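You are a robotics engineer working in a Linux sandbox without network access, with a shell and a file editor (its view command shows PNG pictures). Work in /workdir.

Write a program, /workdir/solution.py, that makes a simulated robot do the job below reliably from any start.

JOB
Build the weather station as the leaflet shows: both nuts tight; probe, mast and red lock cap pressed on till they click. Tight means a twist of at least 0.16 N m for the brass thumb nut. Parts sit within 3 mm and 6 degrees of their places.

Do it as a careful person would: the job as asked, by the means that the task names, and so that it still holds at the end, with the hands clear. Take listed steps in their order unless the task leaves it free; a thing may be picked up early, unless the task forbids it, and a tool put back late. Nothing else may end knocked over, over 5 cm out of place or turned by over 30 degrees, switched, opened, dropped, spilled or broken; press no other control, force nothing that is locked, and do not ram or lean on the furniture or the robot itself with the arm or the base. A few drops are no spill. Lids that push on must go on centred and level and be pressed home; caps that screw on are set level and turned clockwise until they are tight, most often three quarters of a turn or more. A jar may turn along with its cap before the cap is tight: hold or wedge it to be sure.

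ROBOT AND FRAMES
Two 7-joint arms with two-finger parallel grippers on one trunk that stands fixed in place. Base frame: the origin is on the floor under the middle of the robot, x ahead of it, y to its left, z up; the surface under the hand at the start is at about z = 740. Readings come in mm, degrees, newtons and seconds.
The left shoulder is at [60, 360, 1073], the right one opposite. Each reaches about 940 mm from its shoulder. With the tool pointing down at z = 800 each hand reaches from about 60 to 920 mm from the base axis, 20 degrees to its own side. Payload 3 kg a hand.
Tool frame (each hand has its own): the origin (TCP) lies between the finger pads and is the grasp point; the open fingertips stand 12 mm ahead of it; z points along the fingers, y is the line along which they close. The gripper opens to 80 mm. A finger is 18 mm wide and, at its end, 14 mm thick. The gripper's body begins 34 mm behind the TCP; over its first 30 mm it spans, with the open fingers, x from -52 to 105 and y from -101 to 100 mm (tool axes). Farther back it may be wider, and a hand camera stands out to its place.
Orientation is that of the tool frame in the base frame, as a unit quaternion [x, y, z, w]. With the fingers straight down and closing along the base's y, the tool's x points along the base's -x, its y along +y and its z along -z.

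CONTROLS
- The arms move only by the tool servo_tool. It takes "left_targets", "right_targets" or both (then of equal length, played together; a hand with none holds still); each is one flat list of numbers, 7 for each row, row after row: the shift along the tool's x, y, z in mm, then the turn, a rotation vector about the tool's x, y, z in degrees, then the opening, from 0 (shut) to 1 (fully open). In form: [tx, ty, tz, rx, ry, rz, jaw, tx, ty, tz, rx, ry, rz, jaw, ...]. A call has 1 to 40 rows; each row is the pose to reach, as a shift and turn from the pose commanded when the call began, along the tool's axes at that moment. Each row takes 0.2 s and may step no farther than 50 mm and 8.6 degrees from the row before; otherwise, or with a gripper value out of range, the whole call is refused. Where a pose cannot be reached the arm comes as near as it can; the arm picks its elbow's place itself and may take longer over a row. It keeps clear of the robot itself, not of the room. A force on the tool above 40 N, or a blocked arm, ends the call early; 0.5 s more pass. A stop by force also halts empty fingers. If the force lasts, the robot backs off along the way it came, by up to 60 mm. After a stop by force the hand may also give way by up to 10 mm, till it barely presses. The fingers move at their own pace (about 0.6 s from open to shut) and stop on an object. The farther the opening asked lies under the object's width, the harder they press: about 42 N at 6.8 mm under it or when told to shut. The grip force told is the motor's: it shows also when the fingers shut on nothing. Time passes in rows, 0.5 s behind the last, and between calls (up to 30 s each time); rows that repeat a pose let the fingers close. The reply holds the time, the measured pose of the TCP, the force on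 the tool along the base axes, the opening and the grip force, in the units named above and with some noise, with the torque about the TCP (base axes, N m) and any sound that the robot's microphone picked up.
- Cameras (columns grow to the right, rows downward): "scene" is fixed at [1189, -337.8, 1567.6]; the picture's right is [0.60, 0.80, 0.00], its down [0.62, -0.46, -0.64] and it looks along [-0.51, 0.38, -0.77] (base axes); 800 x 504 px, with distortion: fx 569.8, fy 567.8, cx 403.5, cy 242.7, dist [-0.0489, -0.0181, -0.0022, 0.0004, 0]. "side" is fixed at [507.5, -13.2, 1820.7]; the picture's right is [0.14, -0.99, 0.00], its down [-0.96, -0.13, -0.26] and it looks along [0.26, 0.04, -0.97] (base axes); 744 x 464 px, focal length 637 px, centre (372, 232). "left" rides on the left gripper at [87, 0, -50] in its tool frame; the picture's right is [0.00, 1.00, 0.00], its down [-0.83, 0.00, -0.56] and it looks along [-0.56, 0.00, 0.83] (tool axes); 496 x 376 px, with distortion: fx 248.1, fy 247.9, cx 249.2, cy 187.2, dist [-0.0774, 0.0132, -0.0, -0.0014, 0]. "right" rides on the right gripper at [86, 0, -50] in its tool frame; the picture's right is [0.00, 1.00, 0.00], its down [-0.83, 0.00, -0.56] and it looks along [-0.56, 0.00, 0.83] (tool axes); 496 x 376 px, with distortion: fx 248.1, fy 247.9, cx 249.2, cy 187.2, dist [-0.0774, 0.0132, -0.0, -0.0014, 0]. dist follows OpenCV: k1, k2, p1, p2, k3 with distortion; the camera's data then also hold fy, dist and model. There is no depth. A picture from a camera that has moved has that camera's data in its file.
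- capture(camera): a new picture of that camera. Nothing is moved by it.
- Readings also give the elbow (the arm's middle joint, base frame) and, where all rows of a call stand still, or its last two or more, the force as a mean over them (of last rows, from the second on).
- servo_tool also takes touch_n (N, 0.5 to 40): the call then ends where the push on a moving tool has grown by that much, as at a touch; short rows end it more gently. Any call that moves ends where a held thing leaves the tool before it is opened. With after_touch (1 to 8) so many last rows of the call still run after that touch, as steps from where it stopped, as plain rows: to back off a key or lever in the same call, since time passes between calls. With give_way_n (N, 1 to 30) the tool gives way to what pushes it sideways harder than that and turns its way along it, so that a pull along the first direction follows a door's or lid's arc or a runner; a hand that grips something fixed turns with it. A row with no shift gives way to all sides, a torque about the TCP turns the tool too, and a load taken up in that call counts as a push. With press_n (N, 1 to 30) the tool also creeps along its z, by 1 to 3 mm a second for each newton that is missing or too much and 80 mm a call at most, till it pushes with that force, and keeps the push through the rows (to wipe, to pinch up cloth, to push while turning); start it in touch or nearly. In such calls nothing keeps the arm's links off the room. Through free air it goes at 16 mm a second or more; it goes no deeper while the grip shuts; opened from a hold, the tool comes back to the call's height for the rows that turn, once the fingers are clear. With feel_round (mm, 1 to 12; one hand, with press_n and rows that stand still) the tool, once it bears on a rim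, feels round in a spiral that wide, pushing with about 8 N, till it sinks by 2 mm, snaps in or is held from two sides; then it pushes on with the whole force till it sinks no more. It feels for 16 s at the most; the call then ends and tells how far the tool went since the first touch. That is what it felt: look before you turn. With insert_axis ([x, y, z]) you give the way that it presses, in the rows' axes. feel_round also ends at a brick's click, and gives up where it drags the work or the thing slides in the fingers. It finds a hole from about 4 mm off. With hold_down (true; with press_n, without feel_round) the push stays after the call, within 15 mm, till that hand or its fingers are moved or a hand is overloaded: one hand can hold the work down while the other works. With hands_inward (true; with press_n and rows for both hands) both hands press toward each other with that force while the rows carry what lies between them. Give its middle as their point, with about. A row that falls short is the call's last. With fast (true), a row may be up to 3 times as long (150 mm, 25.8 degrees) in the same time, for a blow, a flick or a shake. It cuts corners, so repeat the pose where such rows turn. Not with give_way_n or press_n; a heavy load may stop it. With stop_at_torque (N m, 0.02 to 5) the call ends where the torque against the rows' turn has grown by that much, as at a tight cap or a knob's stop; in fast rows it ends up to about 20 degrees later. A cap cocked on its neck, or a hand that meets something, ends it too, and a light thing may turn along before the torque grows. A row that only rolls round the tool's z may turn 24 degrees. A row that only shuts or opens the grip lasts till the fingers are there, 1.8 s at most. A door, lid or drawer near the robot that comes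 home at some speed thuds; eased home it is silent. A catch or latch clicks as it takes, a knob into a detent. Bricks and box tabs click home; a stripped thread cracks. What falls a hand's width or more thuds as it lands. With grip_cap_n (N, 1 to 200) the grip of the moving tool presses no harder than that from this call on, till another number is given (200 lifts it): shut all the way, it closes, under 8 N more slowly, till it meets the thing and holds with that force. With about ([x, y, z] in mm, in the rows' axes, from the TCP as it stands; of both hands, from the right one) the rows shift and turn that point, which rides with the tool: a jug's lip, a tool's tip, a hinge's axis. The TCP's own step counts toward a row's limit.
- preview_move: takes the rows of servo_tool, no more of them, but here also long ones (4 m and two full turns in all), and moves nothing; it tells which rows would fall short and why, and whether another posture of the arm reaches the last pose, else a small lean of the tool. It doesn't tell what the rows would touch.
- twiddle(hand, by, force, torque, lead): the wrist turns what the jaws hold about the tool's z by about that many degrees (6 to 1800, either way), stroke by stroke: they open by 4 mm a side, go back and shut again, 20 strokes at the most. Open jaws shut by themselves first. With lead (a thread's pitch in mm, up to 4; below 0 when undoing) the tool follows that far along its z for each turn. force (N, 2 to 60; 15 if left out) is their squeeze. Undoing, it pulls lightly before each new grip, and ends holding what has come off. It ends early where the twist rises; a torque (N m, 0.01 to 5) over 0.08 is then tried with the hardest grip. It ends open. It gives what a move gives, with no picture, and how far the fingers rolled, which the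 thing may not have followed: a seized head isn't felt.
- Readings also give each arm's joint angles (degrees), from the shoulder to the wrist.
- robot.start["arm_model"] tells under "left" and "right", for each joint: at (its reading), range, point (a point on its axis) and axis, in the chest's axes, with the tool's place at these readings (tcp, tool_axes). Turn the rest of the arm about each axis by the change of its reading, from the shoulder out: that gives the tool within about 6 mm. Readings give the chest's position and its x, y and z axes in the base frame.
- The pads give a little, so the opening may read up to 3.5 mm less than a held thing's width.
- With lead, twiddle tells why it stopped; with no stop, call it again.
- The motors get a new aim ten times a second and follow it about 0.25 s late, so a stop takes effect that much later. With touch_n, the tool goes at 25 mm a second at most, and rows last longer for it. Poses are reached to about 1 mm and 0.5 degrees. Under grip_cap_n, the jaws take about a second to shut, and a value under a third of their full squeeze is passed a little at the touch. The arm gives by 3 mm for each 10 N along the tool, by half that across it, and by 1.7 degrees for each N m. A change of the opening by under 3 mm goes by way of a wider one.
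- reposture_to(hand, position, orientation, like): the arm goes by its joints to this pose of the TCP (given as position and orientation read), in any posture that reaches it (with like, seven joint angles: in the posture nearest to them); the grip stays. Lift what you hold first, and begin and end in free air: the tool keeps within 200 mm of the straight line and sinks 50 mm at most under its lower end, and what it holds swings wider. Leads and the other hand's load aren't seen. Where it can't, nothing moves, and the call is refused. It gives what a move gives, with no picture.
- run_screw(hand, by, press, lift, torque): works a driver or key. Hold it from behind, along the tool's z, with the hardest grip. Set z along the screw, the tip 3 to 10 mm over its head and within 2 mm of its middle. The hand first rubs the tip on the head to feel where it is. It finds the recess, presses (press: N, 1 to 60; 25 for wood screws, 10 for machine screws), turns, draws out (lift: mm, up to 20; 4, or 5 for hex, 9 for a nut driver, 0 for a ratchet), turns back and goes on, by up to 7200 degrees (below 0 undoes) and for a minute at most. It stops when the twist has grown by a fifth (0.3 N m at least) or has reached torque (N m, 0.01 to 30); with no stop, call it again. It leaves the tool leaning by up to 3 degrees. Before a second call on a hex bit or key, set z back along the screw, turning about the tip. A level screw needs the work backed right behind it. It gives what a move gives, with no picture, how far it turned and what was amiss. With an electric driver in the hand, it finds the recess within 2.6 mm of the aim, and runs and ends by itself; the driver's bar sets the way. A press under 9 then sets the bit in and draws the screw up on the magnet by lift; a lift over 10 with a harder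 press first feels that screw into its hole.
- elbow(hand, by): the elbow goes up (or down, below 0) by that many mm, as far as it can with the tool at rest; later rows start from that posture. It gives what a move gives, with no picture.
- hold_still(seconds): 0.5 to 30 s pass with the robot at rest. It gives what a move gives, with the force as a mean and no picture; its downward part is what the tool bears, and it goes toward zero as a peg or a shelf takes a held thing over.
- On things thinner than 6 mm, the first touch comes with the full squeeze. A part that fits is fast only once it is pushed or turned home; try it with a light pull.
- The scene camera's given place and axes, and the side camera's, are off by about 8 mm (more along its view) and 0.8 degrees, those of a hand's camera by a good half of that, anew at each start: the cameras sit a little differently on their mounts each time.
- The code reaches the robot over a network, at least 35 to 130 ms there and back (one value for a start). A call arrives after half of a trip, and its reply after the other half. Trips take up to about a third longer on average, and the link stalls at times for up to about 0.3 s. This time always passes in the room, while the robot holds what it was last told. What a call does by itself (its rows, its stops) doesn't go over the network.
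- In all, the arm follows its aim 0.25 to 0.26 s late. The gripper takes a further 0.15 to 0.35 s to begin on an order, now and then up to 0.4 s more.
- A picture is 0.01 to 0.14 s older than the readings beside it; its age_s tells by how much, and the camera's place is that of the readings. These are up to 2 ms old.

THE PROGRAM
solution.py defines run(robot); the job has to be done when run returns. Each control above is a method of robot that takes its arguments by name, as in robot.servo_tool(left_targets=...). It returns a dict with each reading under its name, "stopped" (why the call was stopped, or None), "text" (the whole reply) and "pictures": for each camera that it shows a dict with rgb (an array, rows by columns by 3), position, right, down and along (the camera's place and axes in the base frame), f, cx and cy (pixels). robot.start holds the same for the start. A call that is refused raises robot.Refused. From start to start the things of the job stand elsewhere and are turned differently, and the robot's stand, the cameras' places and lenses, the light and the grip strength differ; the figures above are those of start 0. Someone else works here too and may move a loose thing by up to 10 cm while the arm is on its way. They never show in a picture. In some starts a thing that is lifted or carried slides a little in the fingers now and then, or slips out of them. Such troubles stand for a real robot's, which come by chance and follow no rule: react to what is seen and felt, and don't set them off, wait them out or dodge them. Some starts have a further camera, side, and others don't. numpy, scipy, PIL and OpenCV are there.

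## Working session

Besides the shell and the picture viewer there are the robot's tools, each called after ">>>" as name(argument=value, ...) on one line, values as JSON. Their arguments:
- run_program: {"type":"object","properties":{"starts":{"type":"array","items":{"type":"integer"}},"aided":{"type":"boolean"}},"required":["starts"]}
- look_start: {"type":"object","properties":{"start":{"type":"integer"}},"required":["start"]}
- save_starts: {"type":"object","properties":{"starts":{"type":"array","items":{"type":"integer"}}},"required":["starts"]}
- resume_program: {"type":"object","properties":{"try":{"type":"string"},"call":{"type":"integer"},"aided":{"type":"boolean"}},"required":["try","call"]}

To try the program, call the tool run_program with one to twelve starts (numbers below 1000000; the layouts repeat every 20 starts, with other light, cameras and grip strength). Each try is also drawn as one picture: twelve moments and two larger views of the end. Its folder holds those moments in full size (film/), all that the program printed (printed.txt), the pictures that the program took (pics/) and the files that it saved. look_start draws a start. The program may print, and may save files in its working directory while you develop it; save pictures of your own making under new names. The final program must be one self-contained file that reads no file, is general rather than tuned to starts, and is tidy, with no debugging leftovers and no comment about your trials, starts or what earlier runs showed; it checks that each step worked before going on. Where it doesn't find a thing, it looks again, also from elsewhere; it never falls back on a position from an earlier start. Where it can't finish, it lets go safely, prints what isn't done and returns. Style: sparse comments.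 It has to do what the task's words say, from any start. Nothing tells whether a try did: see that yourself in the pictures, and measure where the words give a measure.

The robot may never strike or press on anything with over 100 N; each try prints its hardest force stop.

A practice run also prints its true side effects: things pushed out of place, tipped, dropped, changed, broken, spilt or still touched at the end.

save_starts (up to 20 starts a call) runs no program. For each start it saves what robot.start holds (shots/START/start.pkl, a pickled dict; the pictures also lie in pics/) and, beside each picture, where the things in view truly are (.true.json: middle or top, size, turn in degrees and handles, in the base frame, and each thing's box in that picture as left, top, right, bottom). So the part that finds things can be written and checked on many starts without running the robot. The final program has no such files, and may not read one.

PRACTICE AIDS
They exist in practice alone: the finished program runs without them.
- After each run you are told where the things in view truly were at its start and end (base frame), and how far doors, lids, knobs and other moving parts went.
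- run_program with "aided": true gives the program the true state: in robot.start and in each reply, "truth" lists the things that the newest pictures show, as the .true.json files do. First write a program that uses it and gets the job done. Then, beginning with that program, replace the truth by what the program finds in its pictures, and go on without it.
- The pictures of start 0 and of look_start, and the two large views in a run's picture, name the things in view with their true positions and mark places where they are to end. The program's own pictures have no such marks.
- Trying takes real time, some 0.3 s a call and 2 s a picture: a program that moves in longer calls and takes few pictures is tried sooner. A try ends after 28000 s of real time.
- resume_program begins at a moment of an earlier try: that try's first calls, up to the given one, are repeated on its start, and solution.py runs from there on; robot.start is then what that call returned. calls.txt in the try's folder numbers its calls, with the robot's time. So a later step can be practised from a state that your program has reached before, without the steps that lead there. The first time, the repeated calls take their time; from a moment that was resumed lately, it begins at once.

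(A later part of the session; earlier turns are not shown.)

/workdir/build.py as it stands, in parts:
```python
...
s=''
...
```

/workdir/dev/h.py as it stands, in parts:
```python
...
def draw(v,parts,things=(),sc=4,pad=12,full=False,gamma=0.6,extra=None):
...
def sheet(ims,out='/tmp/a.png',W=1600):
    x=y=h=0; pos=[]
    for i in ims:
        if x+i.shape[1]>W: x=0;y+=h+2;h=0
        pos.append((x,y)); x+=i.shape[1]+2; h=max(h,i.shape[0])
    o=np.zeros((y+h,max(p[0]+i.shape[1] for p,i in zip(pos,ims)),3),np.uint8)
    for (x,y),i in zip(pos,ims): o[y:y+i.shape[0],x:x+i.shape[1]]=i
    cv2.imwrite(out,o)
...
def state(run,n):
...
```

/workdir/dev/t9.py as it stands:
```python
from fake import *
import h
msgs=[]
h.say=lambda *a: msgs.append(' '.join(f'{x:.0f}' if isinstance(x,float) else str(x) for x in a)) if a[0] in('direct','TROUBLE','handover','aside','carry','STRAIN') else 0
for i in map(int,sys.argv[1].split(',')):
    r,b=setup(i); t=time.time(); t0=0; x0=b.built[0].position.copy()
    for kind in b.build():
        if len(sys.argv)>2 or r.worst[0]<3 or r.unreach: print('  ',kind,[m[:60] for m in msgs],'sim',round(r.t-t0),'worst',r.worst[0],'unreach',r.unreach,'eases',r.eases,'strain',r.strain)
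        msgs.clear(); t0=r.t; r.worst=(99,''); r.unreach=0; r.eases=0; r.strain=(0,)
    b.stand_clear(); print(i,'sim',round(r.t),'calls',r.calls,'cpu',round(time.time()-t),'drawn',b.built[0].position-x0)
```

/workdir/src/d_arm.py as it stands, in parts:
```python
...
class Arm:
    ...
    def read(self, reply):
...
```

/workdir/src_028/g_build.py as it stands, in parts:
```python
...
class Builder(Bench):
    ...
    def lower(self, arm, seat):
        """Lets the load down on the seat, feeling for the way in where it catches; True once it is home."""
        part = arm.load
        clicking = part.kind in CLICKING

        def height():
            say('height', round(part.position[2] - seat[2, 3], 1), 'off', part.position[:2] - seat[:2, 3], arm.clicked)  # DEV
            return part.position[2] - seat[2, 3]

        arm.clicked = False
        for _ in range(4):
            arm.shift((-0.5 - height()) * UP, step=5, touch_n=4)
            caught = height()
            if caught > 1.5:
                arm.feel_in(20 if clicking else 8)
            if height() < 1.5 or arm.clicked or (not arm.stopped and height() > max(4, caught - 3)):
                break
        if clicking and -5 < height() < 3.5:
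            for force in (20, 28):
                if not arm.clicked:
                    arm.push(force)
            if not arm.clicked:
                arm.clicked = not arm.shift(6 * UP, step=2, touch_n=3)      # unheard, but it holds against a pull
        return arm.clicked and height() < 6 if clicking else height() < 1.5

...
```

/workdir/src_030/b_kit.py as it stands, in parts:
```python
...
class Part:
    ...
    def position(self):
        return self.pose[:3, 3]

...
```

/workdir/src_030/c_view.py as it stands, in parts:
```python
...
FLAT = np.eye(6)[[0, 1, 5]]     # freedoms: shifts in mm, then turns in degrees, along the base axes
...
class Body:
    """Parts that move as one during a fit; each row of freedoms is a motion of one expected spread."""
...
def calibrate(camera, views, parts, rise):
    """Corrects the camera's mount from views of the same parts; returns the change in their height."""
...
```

```bash
cd /workdir/dev && grep -n "^def state" -A16 h.py; sed -n '/^class Camera/,/^class View/p;/^def fit/,/^def calibrate/p' ../src/c_view.py
```

```text
65:def state(run,n):
66-    s=pickle.load(open(f'/workdir/runs/{run}/state{n:03d}.pkl','rb'))
67-    fs=[f for f in sorted(glob.glob(f'/workdir/runs/{run}/pics/*.png'),key=lambda f:int(os.path.basename(f).split('_')[0])) if int(os.path.basename(f).split('_')[0])>0 and 'scene' not in f and 'side' not in f]
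68-    p=loadpic(fs[n-1]); c=Camera(s['mount']); c.correct(s['fix']); c.grey=s['grey']
69-    v=View(p,c,s['given']@inv(s['mount']),s['opening']); v.raw=p['rgb']; v.file=fs[n-1]
70-    s['built']=[Part(*x) for x in s['built']]; s['loose']=[Part(*x) for x in s['loose']]; s['holders']=[Part('holder',T,HOLDERS[k]) for k,T in s['holders']]
71-    s['held']=[Part(s['load'][0],v.tool@s['load'][1])] if s['load'] else []
72-    return v,s
class Camera:
    """A hand camera: its given mount, and the correction found by calibration."""

    def __init__(self, mount):
        self.mount = mount
        self.grey = None
        self.correct(np.zeros(9))

    def correct(self, fix):
        self.fix = fix      # shift, turn, then cx, cy and f
        self.offset = frame(fix[:3], fix[3:6])


class View:
def fit(views, bodies, things=(), reaches=(3, 2, 1.5, 1.5), camera=None, rise=0.0):
    """Moves the bodies until their outlines lie on the pictures' edges; returns the share that do.

    With a camera, its correction is fitted as well, and the bodies' common height within about rise.
    """
    ends = np.cumsum([0] + [len(body.freedoms) for body in bodies])
    share = 0.0
    for reach in reaches:
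        rows, misses, weights = [], [], []
        for view, (i, body) in itertools.product(views, enumerate(bodies)):
            for part in body.parts:
                points, normals, lengths = view.outline(part, things)
                if len(points) < 4:
                    continue
                pixels = view.project(points)
                miss, contrast = view.find_edges(pixels, normals, reach)
                pull = np.stack([((view.project(points + 0.05 * axis) - pixels) * normals).sum(1) * 20
                                 for axis in np.eye(3)], 1)
                swing = np.radians(np.cross(points - body.parts[0].position, pull))
                row = np.zeros((len(points), ends[-1] + (10 if camera else 0)))
                row[:, ends[i]:ends[i + 1]] = np.c_[pull, swing] @ body.freedoms.T
                if camera:
                    axes = view.pose[:3, :3]
                    zoom = ((pixels - view.centre) / view.focal * normals).sum(1)
                    row[:, -10:-1] = FIX_SPREAD * np.c_[
                        -pull @ axes, -np.radians(np.cross(points - view.eye, pull)) @ axes, normals, zoom]
                    row[:, -1] = pull[:, 2] * rise
                rows.append(row)
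                misses.append(np.where(contrast > 0.04, miss, 99))
                weights.append(np.c_[lengths, np.minimum(lengths, 3) * np.minimum(contrast / 0.2, 1)])
        if not rows:
            return 0.0
        rows, misses, (lengths, weights) = np.vstack(rows), np.concatenate(misses), np.vstack(weights).T
        prior = np.concatenate([body.travel for body in bodies]
                               + ([camera.fix / FIX_SPREAD, [0]] if camera else []))
        step = np.zeros(len(prior))
        for _ in range(6):
            trust = weights / (1 + ((misses - rows @ step) / (0.2 + reach / 4)) ** 2) ** 2
            step = np.linalg.solve(rows.T @ (rows * trust[:, None]) + np.eye(len(step)),
                                   rows.T @ (trust * misses) - prior)
        for i, body in enumerate(bodies):
            body.step(step[ends[i]:ends[i + 1]])
        if camera:
            camera.correct(camera.fix + step[-10:-1] * FIX_SPREAD)
            for part in (part for body in bodies for part in body.parts):
                part.pose = nudged(part.pose, step[-1] * rise * UP)
        share = lengths @ (np.abs(misses - rows @ step) < 1.0) / lengths.sum()
    return share


def hunt(views, parts, shifts, things=(), yaws=(0,), pivot=None):
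    """Shifts the parts, and turns them about the pivot's z, to where their outlines match best; returns the match."""
    pivot = at(*parts[0].position) if pivot is None else pivot
    start = [part.pose for part in parts]
    best, best_change = -1.0, np.eye(4)
    for yaw in yaws:
        change = pivot @ at(yaw=yaw) @ inv(pivot)
        for part, pose in zip(parts, start):
            part.pose = change @ pose
        match, length = np.zeros(len(shifts)), 0.0
        for view in views:
            points, normals, lengths = map(np.concatenate, zip(*[view.outline(p, [*parts, *things]) for p in parts]))
            if lengths.sum() > 25:
                some = slice(None, None, 1 + len(points) // 120)
                weights = lengths[some] * lengths.sum() / lengths[some].sum()
                match += view.edge_match(points[some] + shifts[:, None], normals[some], weights)
                length += lengths.sum()
        if length and match.max() / length > best:
            best, best_change = match.max() / length, frame(shifts[match.argmax()]) @ change
    for part, pose in zip(parts, start):
        part.pose = best_change @ pose
    return best


def calibrate(camera, views, parts, rise):
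```

```bash
cd /workdir/dev && cat > t61.py <<'EOF'
exec(open('/workdir/dev/h.py').read())
_fit=fit
def fit(views,bodies,things=(),reaches=(3,2,1.5,1.5),camera=None,rise=0.):
    if camera: print('   pre',camera.fix[:3],round(bodies[0].parts[0].position[2],1),end=' ')
    r=_fit(views,bodies,things,reaches,camera,rise)
    if camera: print('share',round(r,2),camera.fix[:6],round(bodies[0].parts[0].position[2],1))
    return r
for run in sys.argv[1:]:
    vs=[state(run,n) for n in range(1,6)]
    cam=vs[-1][0].camera; parts=vs[-1][1]['loose']
    V=[v for v,s in vs]; V=[V[1],V[0]]+V[2:]
    for v in V: v.camera=cam
    print(run,len(parts),end='')
    try: calibrate(cam,V,parts,8)
    except Trouble as e:
        print(e); sheet([draw(v,parts,parts,1.5,full=True) for v in V])
EOF
python3 t61.py 030_start6{1,2,3,4,5,6,7,8,9} 030_start7{0,1,2} 028_start5{1,2,3,4,5,6,7,8,9}; grep -h "^calibrated right" ../runs/0{28,30}_*/log.txt
```

```text
030_start61 10   pre [-3.09  3.86 -7.99] 752.4 share 0.86 [-2.2  -1.15 -1.78 -0.61 -0.54 -0.12] 748.3
030_start62 8   pre [-2.68 -4.25 -3.67] 749.8 share 0.92 [-1.76 -4.47  4.05  0.08 -0.35 -0.22] 748.1
030_start63 9   pre [ 0.8   0.06 -3.08] 745.6 share 0.91 [-0.39  2.   -4.79  0.25  0.19 -0.27] 747.8
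030_start64 10   pre [ 0.97  1.69 -5.23] 750.0 share 0.94 [ 0.95  0.17 -4.19 -0.22  0.13 -0.37] 749.1
030_start65 9   pre [-2.36 -3.17 -7.68] 748.8 share 0.92 [-2.12 -1.84 -7.92  0.16 -0.2  -0.14] 749.4
030_start66 9   pre [-2.1   0.51  0.52] 753.4 share 0.48 [ 0.04 -4.11  2.09 -0.17 -0.59 -0.25] 749.8
the camera could not be calibrated
030_start67 10   pre [  0.99   1.79 -11.5 ] 751.6 share 0.93 [ 2.97 -0.99 -9.73 -0.2  -0.57  0.28] 749.3
030_start68 15   pre [-1.97  1.8  -1.63] 744.8 share 0.84 [-1.49  5.35 -5.93  0.3  -0.08 -0.43] 748.7
030_start69 7   pre [-1.18  2.17  4.55] 751.7 share 0.86 [-1.04  1.64  9.84  0.17  0.04 -0.04] 749.0
030_start70 11   pre [ 3.67 -2.48 -7.1 ] 748.2 share 0.91 [ 2.6  -0.64 -8.22  0.25  0.23 -0.05] 749.7
030_start71 7   pre [-1.07  3.03  3.97] 749.1 share 0.87 [ 1.41  3.62  6.97 -0.58 -0.26  0.09] 749.9
030_start72 10   pre [0.05 1.27 0.99] 750.4 share 0.91 [ 0.49  1.15  5.74 -0.15 -0.2  -0.31] 748.7
028_start51 9   pre [-3.14 -2.82 -4.16] 747.9 share 0.93 [ 0.82 -2.   -3.1  -0.01 -0.97 -0.45] 748.5
028_start52 10   pre [-1.81 -0.07  3.01] 748.7 share 0.94 [-0.37  0.16  4.19  0.11 -0.18  0.44] 748.1
028_start53 10   pre [-1.95 -2.26 -3.94] 752.4 share 0.93 [-2.42 -2.66 -0.63  0.09 -0.09 -0.37] 748.9
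028_start54 9   pre [2.39 1.89 0.8 ] 747.8 share 0.93 [1.65 3.14 0.69 0.13 0.02 0.11] 749.1
028_start55 10   pre [-0.45  0.67 -0.91] 752.3 share 0.92 [-1.17 -1.67  2.98  0.18  0.    0.02] 748.7
028_start56 10   pre [  1.93  -0.73 -11.4 ] 754.6 share 0.85 [ 1.96 -4.57 -3.32 -0.12 -0.22 -0.06] 749.4
028_start57 10   pre [ 0.18  4.46 -8.44] 751.5 share 0.92 [ 2.6   1.2  -8.3  -0.24 -0.68  0.1 ] 748.1
028_start58 7   pre [-0.93  3.24 -0.71] 754.0 share 0.93 [-1.33 -1.72  5.41 -0.28  0.1  -0.01] 749.4
028_start59 9   pre [-2.55 -0.63 -5.06] 754.8 share 0.91 [-3.7  -6.68 -0.79 -0.48  0.3   0.02] 748.5
calibrated right [-0.79 -0.19  1.68 -0.33 -0.21 -0.27 -0.96  0.82  0.5 ] 748.52
calibrated right [ 0.3   3.15  0.24 -0.54 -0.28  0.28 -0.83 -0.52  0.28] 748.10
calibrated right [-0.23 -3.21  3.34 -0.29  0.24  0.12  0.72 -0.17  0.43] 748.94
calibrated right [-1.5   1.59  6.77 -0.36  0.13  0.03 -0.05  0.69  0.44] 749.05
calibrated right [-2.53  2.15  4.13 -0.49  0.31  0.32 -1.08  0.71  0.45] 748.73
calibrated right [ 1.91  0.97 -2.12 -0.01 -0.26 -0.07 -0.68  0.12  0.65] 749.39
calibrated right [-0.45  0.01  4.95 -0.2  -0.28 -0.23 -0.77  0.57  0.55] 748.10
calibrated right [ 2.62  1.9   0.47 -0.27 -0.27 -0.59 -0.27  0.39  0.35] 749.36
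calibrated right [-2.89 -0.81 -1.99 -0.23 -0.48  0.17 -0.61  0.8   0.56] 748.47
calibrated right [ 0.56 -2.59  7.17  0.27  0.07  0.12 -0.05 -0.17  0.98] 747.70
calibrated right [-5.57 -1.81 -5.19  0.17 -0.44 -0.03 -1.7  -0.42 -0.18] 748.36
calibrated right [-2.73  1.78  2.79 -0.01 -0.13  0.02 -0.01  0.53  0.45] 748.07
calibrated right [-0.94  4.25 -1.87 -0.04  0.04  0.32 -0.96  0.34  0.97] 747.76
calibrated right [-2.23  0.57  3.21  0.25 -0.58  0.35 -0.62  0.28 -0.01] 749.05
calibrated right [ 2.59  0.35  1.68  0.55  0.01  0.1  -1.   -0.12 -0.39] 749.36
calibrated right [  1.53  -2.58 -11.5   -0.03  -0.16   0.47  -0.89   0.67   0.67] 748.13
calibrated right [ 0.64  3.21  2.48  0.2  -0.1  -0.17 -0.43 -0.26 -0.16] 749.31
calibrated right [ 5.68  3.9  -6.01 -0.19 -0.2   0.37 -0.51  0.37  0.  ] 748.71
calibrated right [ 3.77 -1.2  -6.12  0.21 -0.4  -0.08 -0.38  0.61  0.27] 749.03
calibrated right [ -0.56  -3.4  -10.31   0.29   0.17   0.68  -1.75   0.74   0.15] 749.75
calibrated right [-2.02  1.2   6.32 -0.01 -0.56  0.11 -0.79  0.38  0.32] 749.89
calibrated right [ 0.73 -2.36  6.93  0.02 -0.03  0.11 -0.66  0.08  0.19] 748.71
```

```bash
cd /workdir; ls src dev; wc -l src/*.py; grep -n "def calibrate" -A70 src/c_view.py; cat dev/t61.py
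```

```text
dev:
P0.pkl
X.pkl
base0.py
cal.pkl
cal1.pkl
cal12.pkl
cal13.pkl
cal14.pkl
cal16.pkl
cal19.pkl
cal5.pkl
cal8.pkl
ch.py
crop.py
dimfit.py
drift.py
drops.py
edit.py
el.py
exp1.py
exp2.py
exp3.py
exp4.py
exp5.py
exp6.py
exp7.py
exp8.py
fake.py
feel.py
feel2.py
h.py
m1.py
m2.py
m3.py
meas.py
mounts.py
ov.py
scenes.pkl
t1.py
t10.py
t11.py
t12.py
t13.py
t14.py
t15.py
t16.py
t17.py
t2.py
t20.py
t21.py
t22.py
t23.py
t3.py
t30.py
t31.py
t4.py
t40.py
t41.py
t42.py
t43.py
t44.py
t5.py
t50.py
t51.py
t6.py
t60.py
t61.py
t7.py
t8.py
t9.py
walls.py
x_carry.py
x_drops.py
x_elbow.py
x_nut.py
x_slip.py
x_under.py

src:
a_geom.py
b_kit.py
c_view.py
d_arm.py
e_plan.py
f_job.py
g_build.py
z_dev.py
   208 src/a_geom.py
   149 src/b_kit.py
   520 src/c_view.py
   276 src/d_arm.py
   366 src/e_plan.py
   288 src/f_job.py
   486 src/g_build.py
    32 src/z_dev.py
  2325 total
245:def calibrate(camera, views, parts, rise):
246-    """Corrects the camera's mount from views of the same parts; returns the change in their height."""
247-    sightings = []
248-    for view, (i, part) in itertools.product(views, enumerate(parts)):
249-        trial = Part(part.kind, part.pose)
250-        if view.sees(part.middle[None])[0] and hunt([view], [trial], lattice(20)) > 0.35:
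251-            sightings.append((view, i, part.middle, view.project(trial.middle)))
252-    if len(sightings) < 8:
253-        raise Trouble('too few parts in view to calibrate the camera')
254-
255-    def misses(x):
256-        camera.correct(np.r_[x[:3], np.zeros(6)])
257-        shifts = np.c_[x[4:].reshape(-1, 2), np.full(len(parts), x[3] * rise / 8)]
258-        return np.concatenate([view.project(middle + shifts[i]) - pixel for view, i, middle, pixel in sightings]
259-                              + [x / 8])
260-
261-    height = parts[0].position[2]
262-    x = least_squares(misses, np.zeros(4 + 2 * len(parts)), loss='soft_l1').x
263-    x = least_squares(misses, x, loss='cauchy').x
264-    camera.correct(np.r_[x[:3], np.zeros(6)])
265-    for part, shift in zip(parts, x[4:].reshape(-1, 2)):
266-        part.pose = nudged(part.pose, (*shift, x[3] * rise / 8))
267-    share = fit(views, [Body([part], FLAT * 5) for part in parts], parts, (4, 3, 2, 1.5, 1.5), camera, rise)
268-    if share < 0.5:
269-        raise Trouble('the camera could not be calibrated')
270-    return parts[0].position[2] - height
271-
272-
273-def evidence(views, parts, things=(), by_colour=True):
274-    """How many pixels of the parts' outlines the pictures bear out, and how many are in sight."""
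275-    matched = length = 0.0
276-    tints = {}
277-    for view, part in itertools.product(views, parts):
278-        points, normals, lengths = view.outline(part, [*parts, *things])
279-        matched += view.edge_match(points, normals, lengths) if len(points) else 0
280-        length += lengths.sum()
281-        for solid in (solid for solid in part.shape.solids if solid.colour and by_colour and len(parts) < 3):
282-            some = slice(None, None, 1 + len(solid.skin) // 120)
283-            points = moved(part.pose, solid.skin[some])
284-            sight, facing = view.eye - points, 0.15 if solid.colour == 'seal' else 0.5
285-            points = points[(solid.normals[some] @ part.pose[:3, :3].T * sight).sum(1) > facing * norm(sight, axis=1)]
286-            points = points[view.sees(points, [*parts, *things])]
287-            tints.setdefault(solid.colour, []).extend(view.tint(solid.colour, view.project(points)))
288-    if any(len(values) > 4 and np.percentile(values, 60) < COLOURS[colour][1] for colour, values in tints.items()):
289-        return 0.0, length
290-    return matched, length
291-
292-
293-def likeness(views, parts, things=(), by_colour=True):
294-    """How well the pictures show the parts where they are posed, 0 to 1; None if they are out of sight."""
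295-    matched, length = evidence(views, parts, things, by_colour)
296-    return matched / length if length >= 40 else None
297-
298-
299-def spots(view, part, middle, reach, things, count):
300-    """Poses about middle, turned and slid from the part's, where its colour stands out in its shape."""
301-    colour = part.shape.solids[0].colour
302-    centre = moved(part.pose, part.shape.middles[0])
303-    pieces = [moved(part.pose, s.cloud) - centre for s in part.shape.solids if s.colour == colour]
304-    whole = np.vstack(pieces)
305-    pitch = np.clip(part.shape.radius / 14, 2, 4)
306-    half = int(norm(whole[:, :2], axis=1).max() / pitch) + 5
307-    aim = (view.eye + 180 * view.pose[:3, 2])[:2]
308-    low, high = np.maximum(np.subtract(middle, reach), aim - 190), np.minimum(np.add(middle, reach), aim + 190)
309-    if (low >= high).any():
310-        return []
311-    xs, ys = (np.arange(a - half * pitch, b + half * pitch, pitch) for a, b in zip(low, high))
312-    grid = box(xs, ys, (centre[2],))
313-    seen = view.sees(grid + (grid - view.eye) / 2, things).reshape(len(xs), -1).astype(np.float32)
314-    tint = view.tint(colour, view.project(grid)).reshape(seen.shape).astype(np.float32) * seen
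315-    if tilt_of(part.pose) % 175 > 5:
exec(open('/workdir/dev/h.py').read())
_fit=fit
def fit(views,bodies,things=(),reaches=(3,2,1.5,1.5),camera=None,rise=0.):
    if camera: print('   pre',camera.fix[:3],round(bodies[0].parts[0].position[2],1),end=' ')
    r=_fit(views,bodies,things,reaches,camera,rise)
    if camera: print('share',round(r,2),camera.fix[:6],round(bodies[0].parts[0].position[2],1))
    return r
for run in sys.argv[1:]:
    vs=[state(run,n) for n in range(1,6)]
    cam=vs[-1][0].camera; parts=vs[-1][1]['loose']
    V=[v for v,s in vs]; V=[V[1],V[0]]+V[2:]
    for v in V: v.camera=cam
    print(run,len(parts),end='')
    try: calibrate(cam,V,parts,8)
    except Trouble as e:
        print(e); sheet([draw(v,parts,parts,1.5,full=True) for v in V])
```

```bash
cd /workdir; diff -r src_030 src; cat build.py
```

```text
diff -r src_030/d_arm.py src/d_arm.py
92c92
<         if self.load and self.opening < self.width - max(3, self.width / 8):
---
>         if self.load and self.opening < max(self.width - max(3, self.width / 8), 0.8):
diff -r src_030/e_plan.py src/e_plan.py
117c117
<     if 4.5 < high - low < (40 if askew else 64) and (skew > 0.25 * (high - low)) == askew:
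---
>     if 3 < high - low < (40 if askew else 64) and (skew > 0.25 * (high - low)) == askew:
298c298
<                                                               range(-45, 46, 9), (0, -12, 12)):
---
>                                                               range(-50, 51, 10), (0, -12, 12)):
305,306c305,306
<         has_room = functools.cache(lambda i: self.after.for_palm(options[i][1], nudged(options[i][2], 4 * UP)) > -4)
<         for spare, askew in ((OPEN_WIDE, False), (OPEN_WIDE, True), (OPEN_SLIGHTLY + 1, False)):
---
>         has_room = functools.cache(lambda i: self.after.for_palm(options[i][1], nudged(options[i][2], 4 * UP)) > -7)
>         for spare, askew, margin in ((OPEN_WIDE, False, 5), (OPEN_WIDE, True, 5), (OPEN_SLIGHTLY, False, 2)):
316,317c316,317
<                             and self.after.allows_lifting(arm, tool, width + spare, 5, 0.5) and arm.manages(tool)):
<                         yield Grasp(arm, inv(self.part.pose) @ tool, width, spare, width - 4 if askew else max(4, width / 3))
---
>                             and self.after.allows_lifting(arm, tool, width + spare, margin, 0.5) and arm.manages(tool)):
>                         yield Grasp(arm, inv(self.part.pose) @ tool, width, spare, width - 1 if askew or slender else max(4, width / 3))
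diff -r src_030/f_job.py src/f_job.py
182c182
<         if score < SURE[parts[0].kind]:
---
>         if score < min(SURE[parts[0].kind], np.mean([SURE[part.kind] for part in parts])):
220a221
>         self.track_station(views)
diff -r src_030/g_build.py src/g_build.py
266a267,268
>         if clearance(self.board, part) > 8:     # it lies on the station, and would ride along
>             return False
321c323
<         cornered, misses, began = False, 0, self.clock
---
>         cornered, misses, began = 0, 0, self.clock
327c329,330
<                     self.retrieve(part, home, SURE[kind] + 0.13 if cornered or failures % 4 == 3 else 0.27, seats, entry)
---
>                     doubtful = cornered == 1 or failures % 4 == 3 and not cornered
>                     self.retrieve(part, home, SURE[kind] + 0.13 if doubtful else 0.27, seats, entry)
334c337,338
<                     if cornered and not self.make_room(part):
---
>                     cornered += 1       # the first time, it may be a mistaken sighting
>                     if cornered > 1 and not self.make_room(part):
336d339
<                     cornered = True     # or it was a mistaken sighting
import glob,sys,re
final=len(sys.argv)>1 and sys.argv[1]=='final'
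s=''
for f in sorted(glob.glob('/workdir/src/*.py')):
    if final and 'z_dev' in f: continue
    s+=open(f).read()
if final: s=''.join(l for l in s.splitlines(True) if not l.rstrip().endswith('# DEV')).rstrip()+'\n'
compile(s,'solution.py','exec')
open('/workdir/solution.py','w').write(s); print(len(s.splitlines()),'lines')
```

```bash
cd /workdir; python3 - <<'E'
p='src/c_view.py'; s=open(p).read()
old="""    share = fit(views, [Body([part], FLAT * 5) for part in parts], parts, (4, 3, 2, 1.5, 1.5), camera, rise)
    if share < 0.5:
"""
new="""    for _ in range(4):
        share = fit(views, [Body([part], FLAT * 5) for part in parts], parts, (4, 3, 2, 1.5, 1.5), camera, rise)
        if share > 0.78:
            break
    if share < 0.6:
"""
assert old in s
open(p,'w').write(s.replace(old,new))
E
python3 build.py; cd dev; (time python3 t61.py 030_start66 030_start61 030_start70) 2>&1 | tail -20; grep -n "calibrate" ../src/*.py
```

```text
2328 lines
030_start66 9   pre [-2.1   0.51  0.52] 753.4 share 0.48 [ 0.04 -4.11  2.09 -0.17 -0.59 -0.25] 749.8
   pre [ 0.04 -4.11  2.09] 749.8 share 0.53 [ 0.97 -3.69  0.71 -0.35 -0.81 -0.25] 751.5
   pre [ 0.97 -3.69  0.71] 751.5 share 0.52 [ 1.78 -5.02 -0.85 -0.15 -0.69 -0.2 ] 749.4
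   pre [ 1.78 -5.02 -0.85] 749.4 share 0.61 [ 0.85 -3.8   2.14  0.38 -0.3  -0.24] 748.6
030_start61 10   pre [-3.09  3.86 -7.99] 752.4 share 0.86 [-2.2  -1.15 -1.78 -0.61 -0.54 -0.12] 748.3
030_start70 11   pre [ 3.67 -2.48 -7.1 ] 748.2 share 0.91 [ 2.6  -0.64 -8.22  0.25  0.23 -0.05] 749.7

real	0m5.664s
user	0m5.480s
sys	0m0.137s
../src/a_geom.py:3:The hand cameras are calibrated on the kit itself, and parts are found by fitting their outlines
../src/c_view.py:245:def calibrate(camera, views, parts, rise):
../src/c_view.py:253:        raise Trouble('too few parts in view to calibrate the camera')
../src/c_view.py:272:        raise Trouble('the camera could not be calibrated')
../src/f_job.py:108:        """Finds the parts on the arm's side and calibrates its camera on them; returns views and (likeness, part)."""
../src/f_job.py:126:        self.board = nudged(self.board, calibrate(arm.camera, views, parts, rise) * UP)
../src/f_job.py:127:        say('calibrated', arm.side, arm.camera.fix, self.mat)  # DEV
```

```bash
cd /workdir/dev; (time timeout 280 python3 t9.py 0) 2>&1 | tail -25
```

```text
0 sim 566 calls 311 cpu 23 drawn [-32.  -0.   0.]

real	0m23.500s
user	0m23.321s
sys	0m0.114s
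```

```bash
cd /workdir; cat src/f_job.py
```

```text
# ---------------------------------------------------------------- knowing where things are

def balance(rotor):
    """Poses the hub and its cups as they hang: the hub has play, and tips towards the cups until all three are in."""
    hub = rotor[0]
    pull = sum(unit(across(part.position - hub.position, UP)) for part in rotor)
    change = nudged(levelled(hub.pose), turn=4.7 * np.cross(UP, pull)) @ inv(hub.pose)
    for part in rotor:
        part.pose = change @ part.pose


class Bench:
    """The arms, what is known of the parts, and the looking that keeps it up to date."""

    def __init__(self, robot):
        self.left, self.right = self.arms = [Arm(robot, side) for side in ('left', 'right')]
        self.board = at(0, 40, 745)
        self.back = 900.0
        self.loose = []         # parts still to be fitted
        self.holders = []
        self.built = []         # the foot, then what is on it
        self.berth = None       # where the station belongs while it stands aside

    @property
    def mat(self):
        return self.board[2, 3]

    @property
    def clock(self):
        return max(arm.time for arm in self.arms)

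    def things(self, without=()):
        return [thing for thing in self.built + self.loose + self.holders if thing not in without]

    def room(self, without=(), extra=()):
        return Room(self.things(without) + list(extra), self.board, self.back)

    def last(self, kind):
        return [part for part in self.built if part.kind == kind][-1]

    def travel(self, arm, goal, jaw=None):
        """Crosses to the goal, rising only as far as the things on the way ask for, and comes down on it."""
        room = self.room([arm.load], [piece for other in self.arms if other is not arm and not other.resting()
                                      for piece in hand_parts(other.pose, other.opening)])
        arm.resync()
        legs = [arm.line(*ends, 15) for ends in itertools.pairwise(arm.waypoints(goal))]
        way = sum(legs, [arm.aim])
        heights = [arm.aim[2, 3] if arm.load else max(arm.aim[2, 3], goal[2, 3])]
        for pose in way:
            heights.append(heights[-1])
            while heights[-1] < 1040 and not room.allows_passing(arm, at_height(pose, heights[-1]),
                                                                 max(arm.opening, jaw or 0)):
                heights[-1] += 12
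        heights = (heights + heights[-1:] * 2)[3:]      # rise a little before it is needed
        corners = [at_height(pose, heights[i]) for i, pose in enumerate(way)
                   if i in (0, len(legs[0]), len(way) - 1) or heights[i - 1] != heights[i + 1]]
        step = 30 if arm.load else 45
        arrived = True
        if jaw and jaw > arm.jaw and not room.allows_passing(arm, arm.aim, jaw):
            arrived = arm.move(corners[0])
        poses = [arm.aim]
        for corner in corners + [goal]:
            if apart(corner, poses[-1]) > 0.01:
                leg = arm.line(poses[-1], corner, step)
                poses += [poses[-1], *leg, corner] if abs(corner[2, 3] - poses[-1][2, 3]) > 20 else leg
        if not (arrived and arm.cross([arm.drawn_in(pose) for pose in poses[1:]] + [goal] * 2, jaw)):
            arm.unwind()
            raise Trouble(f'the {arm.side} hand was stopped on its way')

    def make_way_for(self, arm):
        for other in self.arms:
            if other is not arm and not other.resting():
                self.travel(other, other.rest)

    def view_of(self, arm, target, yaw=0, lean=0, distance=165):
        """Takes a picture of the point, from as near the given heading, lean and distance as can be done."""
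        room = self.room([arm.load])
        for farther, more in sorted(itertools.product(range(0, 200, 20), (0, 10, 20, 30)), key=lambda x: x[0] + 8 * x[1]):
            pose = tool_pose(target, yaw, lean + more)
            pose = pose @ frame(-arm.camera.mount[:3, 3] - (distance + farther) * arm.camera.mount[:3, 2])
            if (arm.reaches(pose) and arm.stretch(pose) < 705 and room.allows_lifting(arm, pose, 80, 20, 20)
                    and room.allows_passing(arm, pose, 80)):
                self.make_way_for(arm)
                self.travel(arm, pose, None if arm.load else 80)
                return arm.look()
        return None

    def views_of(self, target, distance, arm=None):
        """Pictures of the point from up to three sides."""
        arm = arm or (self.left if target[1] > 0 else self.right)
        views = [self.view_of(arm, target, yaw * arm.sign, lean, distance) for yaw, lean in ((-95, -8), (-20, -8), (60, 0))]
        return [view for view in views if view]

    def gather(self, views, known, strictness):
        """Adds to known whatever else of the kit the views show."""
        for kind, count in COUNT.items():
            missing = count - sum(part.kind == kind for part in known)
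            if missing:
                things = known + [holder_of(part) for part in known if part.kind in HOLDERS]
                rest = frame((0, 0, self.mat + HOLDER_HEIGHT.get(kind, 0)), (0, 2 * (kind == 'cup'), 0))
                found = find(views, kind, rest, (760, 50), (150, 520), things, missing)
                known += [part for score, part in found[:missing] if score > SURE[kind] * strictness]
                say('gather', kind, [(round(s, 2), p.position.round(1)) for s, p in found])  # DEV

    def survey_side(self, arm, places, rise):
        """Finds the parts on the arm's side and calibrates its camera on them; returns views and (likeness, part)."""
        self.make_way_for(arm)
        views, parts = [], []
        for x, y in itertools.product((690, 640, 740), places):
            self.travel(arm, tool_pose((x, y * arm.sign, 950)), 80)
            views.insert(0, arm.look())
            self.gather(views[:1], parts, 1.15)
            own = [part for part in parts if part.position[1] * arm.sign > 100]
            if len(views) > 1 and len(own) > 2:
                break
        else:
            raise Trouble(f'the kit is not in view of the {arm.side} hand')
        self.loose = self.loose + parts
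        self.back = max(part.cloud()[:, 0].max() for part in self.loose) + 56
        middle = np.r_[np.mean([part.position[:2] for part in own], 0) * [0.99, 0.85], self.mat + 12]
        for yaw, lean in ((45, 0), (-20, 22), (-85, 0)):
            views.append(self.view_of(arm, middle, yaw * arm.sign, lean, 170))
        views = [view for view in views if view]
        self.board = nudged(self.board, calibrate(arm.camera, views, parts, rise) * UP)
        say('calibrated', arm.side, arm.camera.fix, self.mat)  # DEV
        for part in parts:
            hunt(views, [part], lattice(8), parts)
            fit(views, [Body([part], FLAT * 3)], parts)
        say('  refined', [(p.kind, round(likeness(views, [p], parts) or 0, 2)) for p in parts])  # DEV
        return views, [(likeness(views, [part], parts) or 0, part) for part in parts]

    def survey(self):
        self.loose = []
        left_views, left_parts = self.survey_side(self.left, (110, 300), 8)
        right_views, right_parts = self.survey_side(self.right, (60, 250), 0)
        views = (left_views + right_views)[::-1]
        known = self.loose = []
        for score, part in sorted(left_parts + right_parts, key=lambda item: -item[0]):
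            if (score > SURE[part.kind] and not overlaps(part, known)
                    and sum(other.kind == part.kind for other in known) < COUNT[part.kind]):
                known.append(part)
        self.gather(views, known, 1)
        for x, y in itertools.product((720, 830), (-130, 100, -320, 330)):
            if len(known) < sum(COUNT.values()):
                self.gather(self.views_of((x, y, self.mat + 12), 200), known, 1)
        for kind, count in COUNT.items():
            if sum(part.kind == kind for part in known) < count:
                raise Trouble(f'could not find every {kind}')
        self.built = [part for part in known if part.kind == 'foot']
        self.loose = [part for part in known if part.kind != 'foot']
        self.back = max(part.cloud()[:, 0].max() for part in known) + 60
        foot = self.built[0]
        foot.pose = foot.pose @ at(yaw=180 * (wrap(yaw_of(foot.pose)) > 0))
        board = Part('board', foot.pose @ at(0, -35), BOARD)
        hunt(views, [board], lattice(24, 2), known, (-2, -1, 0, 1, 2))
        fit(views, [Body([board], FLAT * 2)], known)
        self.board = board.pose
        for part in self.loose:
            if part.kind not in PERIOD:
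                part.pose = at(*part.position, yaw_of(self.board))
        self.holders = [holder_of(part) for part in known if part.kind in HOLDERS]
        say('board', (inv(foot.pose) @ board.pose)[:3, 3], yaw_of(inv(foot.pose) @ board.pose), likeness(views, [board], known))  # DEV
        say('survey', [(p.kind, p.position.round(1), round(yaw_of(p.pose), 1)) for p in known])  # DEV

    def track(self, views, parts, span=6, yaws=(-4, -2, 0, 2, 4), steady=False):
        """Refits parts that should be about where they were; False, and no change, if they are not."""
        before = [part.pose for part in parts]
        things = self.things(parts)
        turns = parts[0].kind in PERIOD or tilt_of(parts[0].pose) > 5
        trials = []
        for search in (False, True):
            if search:
                hunt(views, parts, lattice(span), things, yaws if turns else (0,))
            fit(views, [Body(parts, FLAT * 2 if turns and (search or not steady) else SLIDE * 2)], things)
            trials.append((likeness(views, parts, things) or 0, [part.pose for part in parts]))
            for part, pose in zip(parts, before):
                part.pose = pose
        score, poses = trials[1] if trials[1][0] > trials[0][0] + (0.08 if steady else 0.03) else trials[0]
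        say('track', parts[0].kind, len(parts), [round(t[0], 2) for t in trials], poses[0][:3, 3] - before[0][:3, 3], round(wrap(yaw_of(poses[0] @ inv(before[0]))), 2))  # DEV
        if score < min(SURE[parts[0].kind], np.mean([SURE[part.kind] for part in parts])):
            return False
        for part, pose in zip(parts, poses):
            part.pose = pose
        return True

    def track_station(self, views, steady=False, added=()):
        parts = self.built + [part for part in added if part not in self.built]
        if likeness(views, parts, self.things()) is None:
            return True
        rotor = [part for part in parts if part.kind in ROTOR]
        if rotor:
            balance(rotor)
        found = self.track(views, parts, steady=steady)
        span = 180 if len(rotor) > 1 else 60
        if rotor and self.track(views, rotor, 0, range(-span, span, 4), steady=True):
            fit(views, [Body(rotor, FREE * [0.5, 0.5, 0.5, 0.4 * len(rotor), 0.4 * len(rotor), 1.5])], self.things())
            say('rotor', round(likeness(views, rotor, self.things()) or 0, 2), rotor[0].position, rotor[0].pose[:3, 2] * 57.3, round(yaw_of(rotor[0].pose) - yaw_of(parts[0].pose), 1))  # DEV
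        return found

    def station_top(self):
        return np.r_[self.built[0].position[:2], max(part.position[2] for part in self.built) + 12]

    def find_station(self, arm):
        views = self.views_of(self.station_top(), 220, arm)
        things, before = self.things(self.built), [part.pose for part in self.built]
        rough = [view.without([*things, Part('board', self.board, BOARD_RIM)]).blurred() for view in views]
        trials = []
        for span, turn in ((21, 12), (120, 88)):
            hunt(rough, self.built, lattice(span, 3), things, range(-turn, turn + 1, 4))
            self.track(views, self.built, 3)
            trials.append((likeness(views, self.built, things) or 0, [part.pose for part in self.built]))
            for part, pose in zip(self.built, before):
                part.pose = pose
        score, poses = max(trials, key=lambda trial: trial[0])
        if score < SURE['foot']:
            raise Trouble('the station is not to be seen')
        for part, pose in zip(self.built, poses):
            part.pose = pose
        self.track_station(views)

    def missed(self, views, middle):
        """Refits the loose parts about middle; returns those that are plainly not there any more."""
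        near = [part for part in self.loose if views and norm((part.position - middle)[:2]) < 140]
        scores = [(likeness(views, [part], self.things()), part) for part in near
                  if not self.track(views, [part], 12, range(-15, 16, 3), steady=True)]
        return [part for score, part in scores if score is not None and score < SURE[part.kind] / 2]

    def sighting(self, views, kind, middle, reach, gone, guess, shelves=()):
        """The best (likeness, part) about middle, whether the parts that seem gone are so or only covered."""
        return max((find_fallen(views, kind, middle[:2], reach, self.board, self.things(without), [guess], shelves)
                    for without in ([], gone)[:1 + bool(gone)]), key=lambda item: item[0])

    def search(self, part, guess, enough, seats, entry):
        """Looks for a part that has gone astray: about where it was last known, then all over the mat.

        It ends early at a sighting whose likeness is enough. Returns the pose, and the parts missed there.
        """
        kind, last = part.kind, np.r_[part.middle[:2], self.mat]
        sweep = moved(self.board, box(range(-440, 441, 220), (-90, 90), (0,)))
        middles = sorted([last, self.station_top(), *sweep],
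                         key=lambda point: norm((point - last)[:2]) - 90 * (point[2] > self.mat + 1))
        best = 0.22, None, []
        for middle in middles:
            on_station = middle[2] > self.mat + 1
            views = self.views_of(middle, 180 if on_station else 220)
            seated = [Part(kind, seat) for seat in seats()[:1]]
            if not self.track_station(views) and on_station and not self.track_station(views, added=seated):
                with contextlib.suppress(Trouble):      # the part may be hiding it
                    self.find_station(self.left)
            gone = self.missed(views, middle)
            shelves = [np.r_[middle[:2], top.position[2] + 13] for top in self.built
                       if on_station and (top is self.built[-1] or top.kind in ('foot', 'roof', 'hub'))]
            score, found = self.sighting(views, kind, middle, 150, gone, guess, shelves)
            say('search', kind, middle, round(score, 2), found and found.middle, 'gone', [p.kind for p in gone])  # DEV
            if on_station and seated:
                threaded = find_threaded(views, kind, seats(), entry, self.board, self.things())
                say('threaded', round(threaded[0], 2), threaded[1].position, tilt_of(threaded[1].pose))  # DEV
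                if threaded[0] > max(score, SURE[kind] + 0.05):
                    best = *threaded, gone
                    break
            if score > 0.17:
                self.loose.append(found)
                try:
                    views += self.views_of(found.middle, 150)
                finally:
                    self.loose.pop()
                score, found = self.sighting(views, kind, found.middle, 24, gone, found.pose)
                say('close', kind, round(score, 2), found and found.middle, found and found.pose[:3, 2])  # DEV
                best = max(best, (score, found, gone), key=lambda item: item[0])
                if score > enough:
                    break
        if not best[1]:
            raise Stuck(f'a {kind} is lost')
        return best[1].pose, best[2]

    def retrieve(self, part, guess, enough, seats=list, entry=0):
        """Finds the part anew and, if it was on its way to seats(), whatever it has knocked away."""
        self.loose.remove(part)
        try:
            part.pose, gone = self.search(part, guess, enough, seats, entry)
        finally:
            self.loose.append(part)
        for other in gone:
            if seats() and other in self.missed(self.views_of(other.middle, 170), other.middle):
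                with contextlib.suppress(Stuck):
                    self.retrieve(other, other.pose, enough)
```

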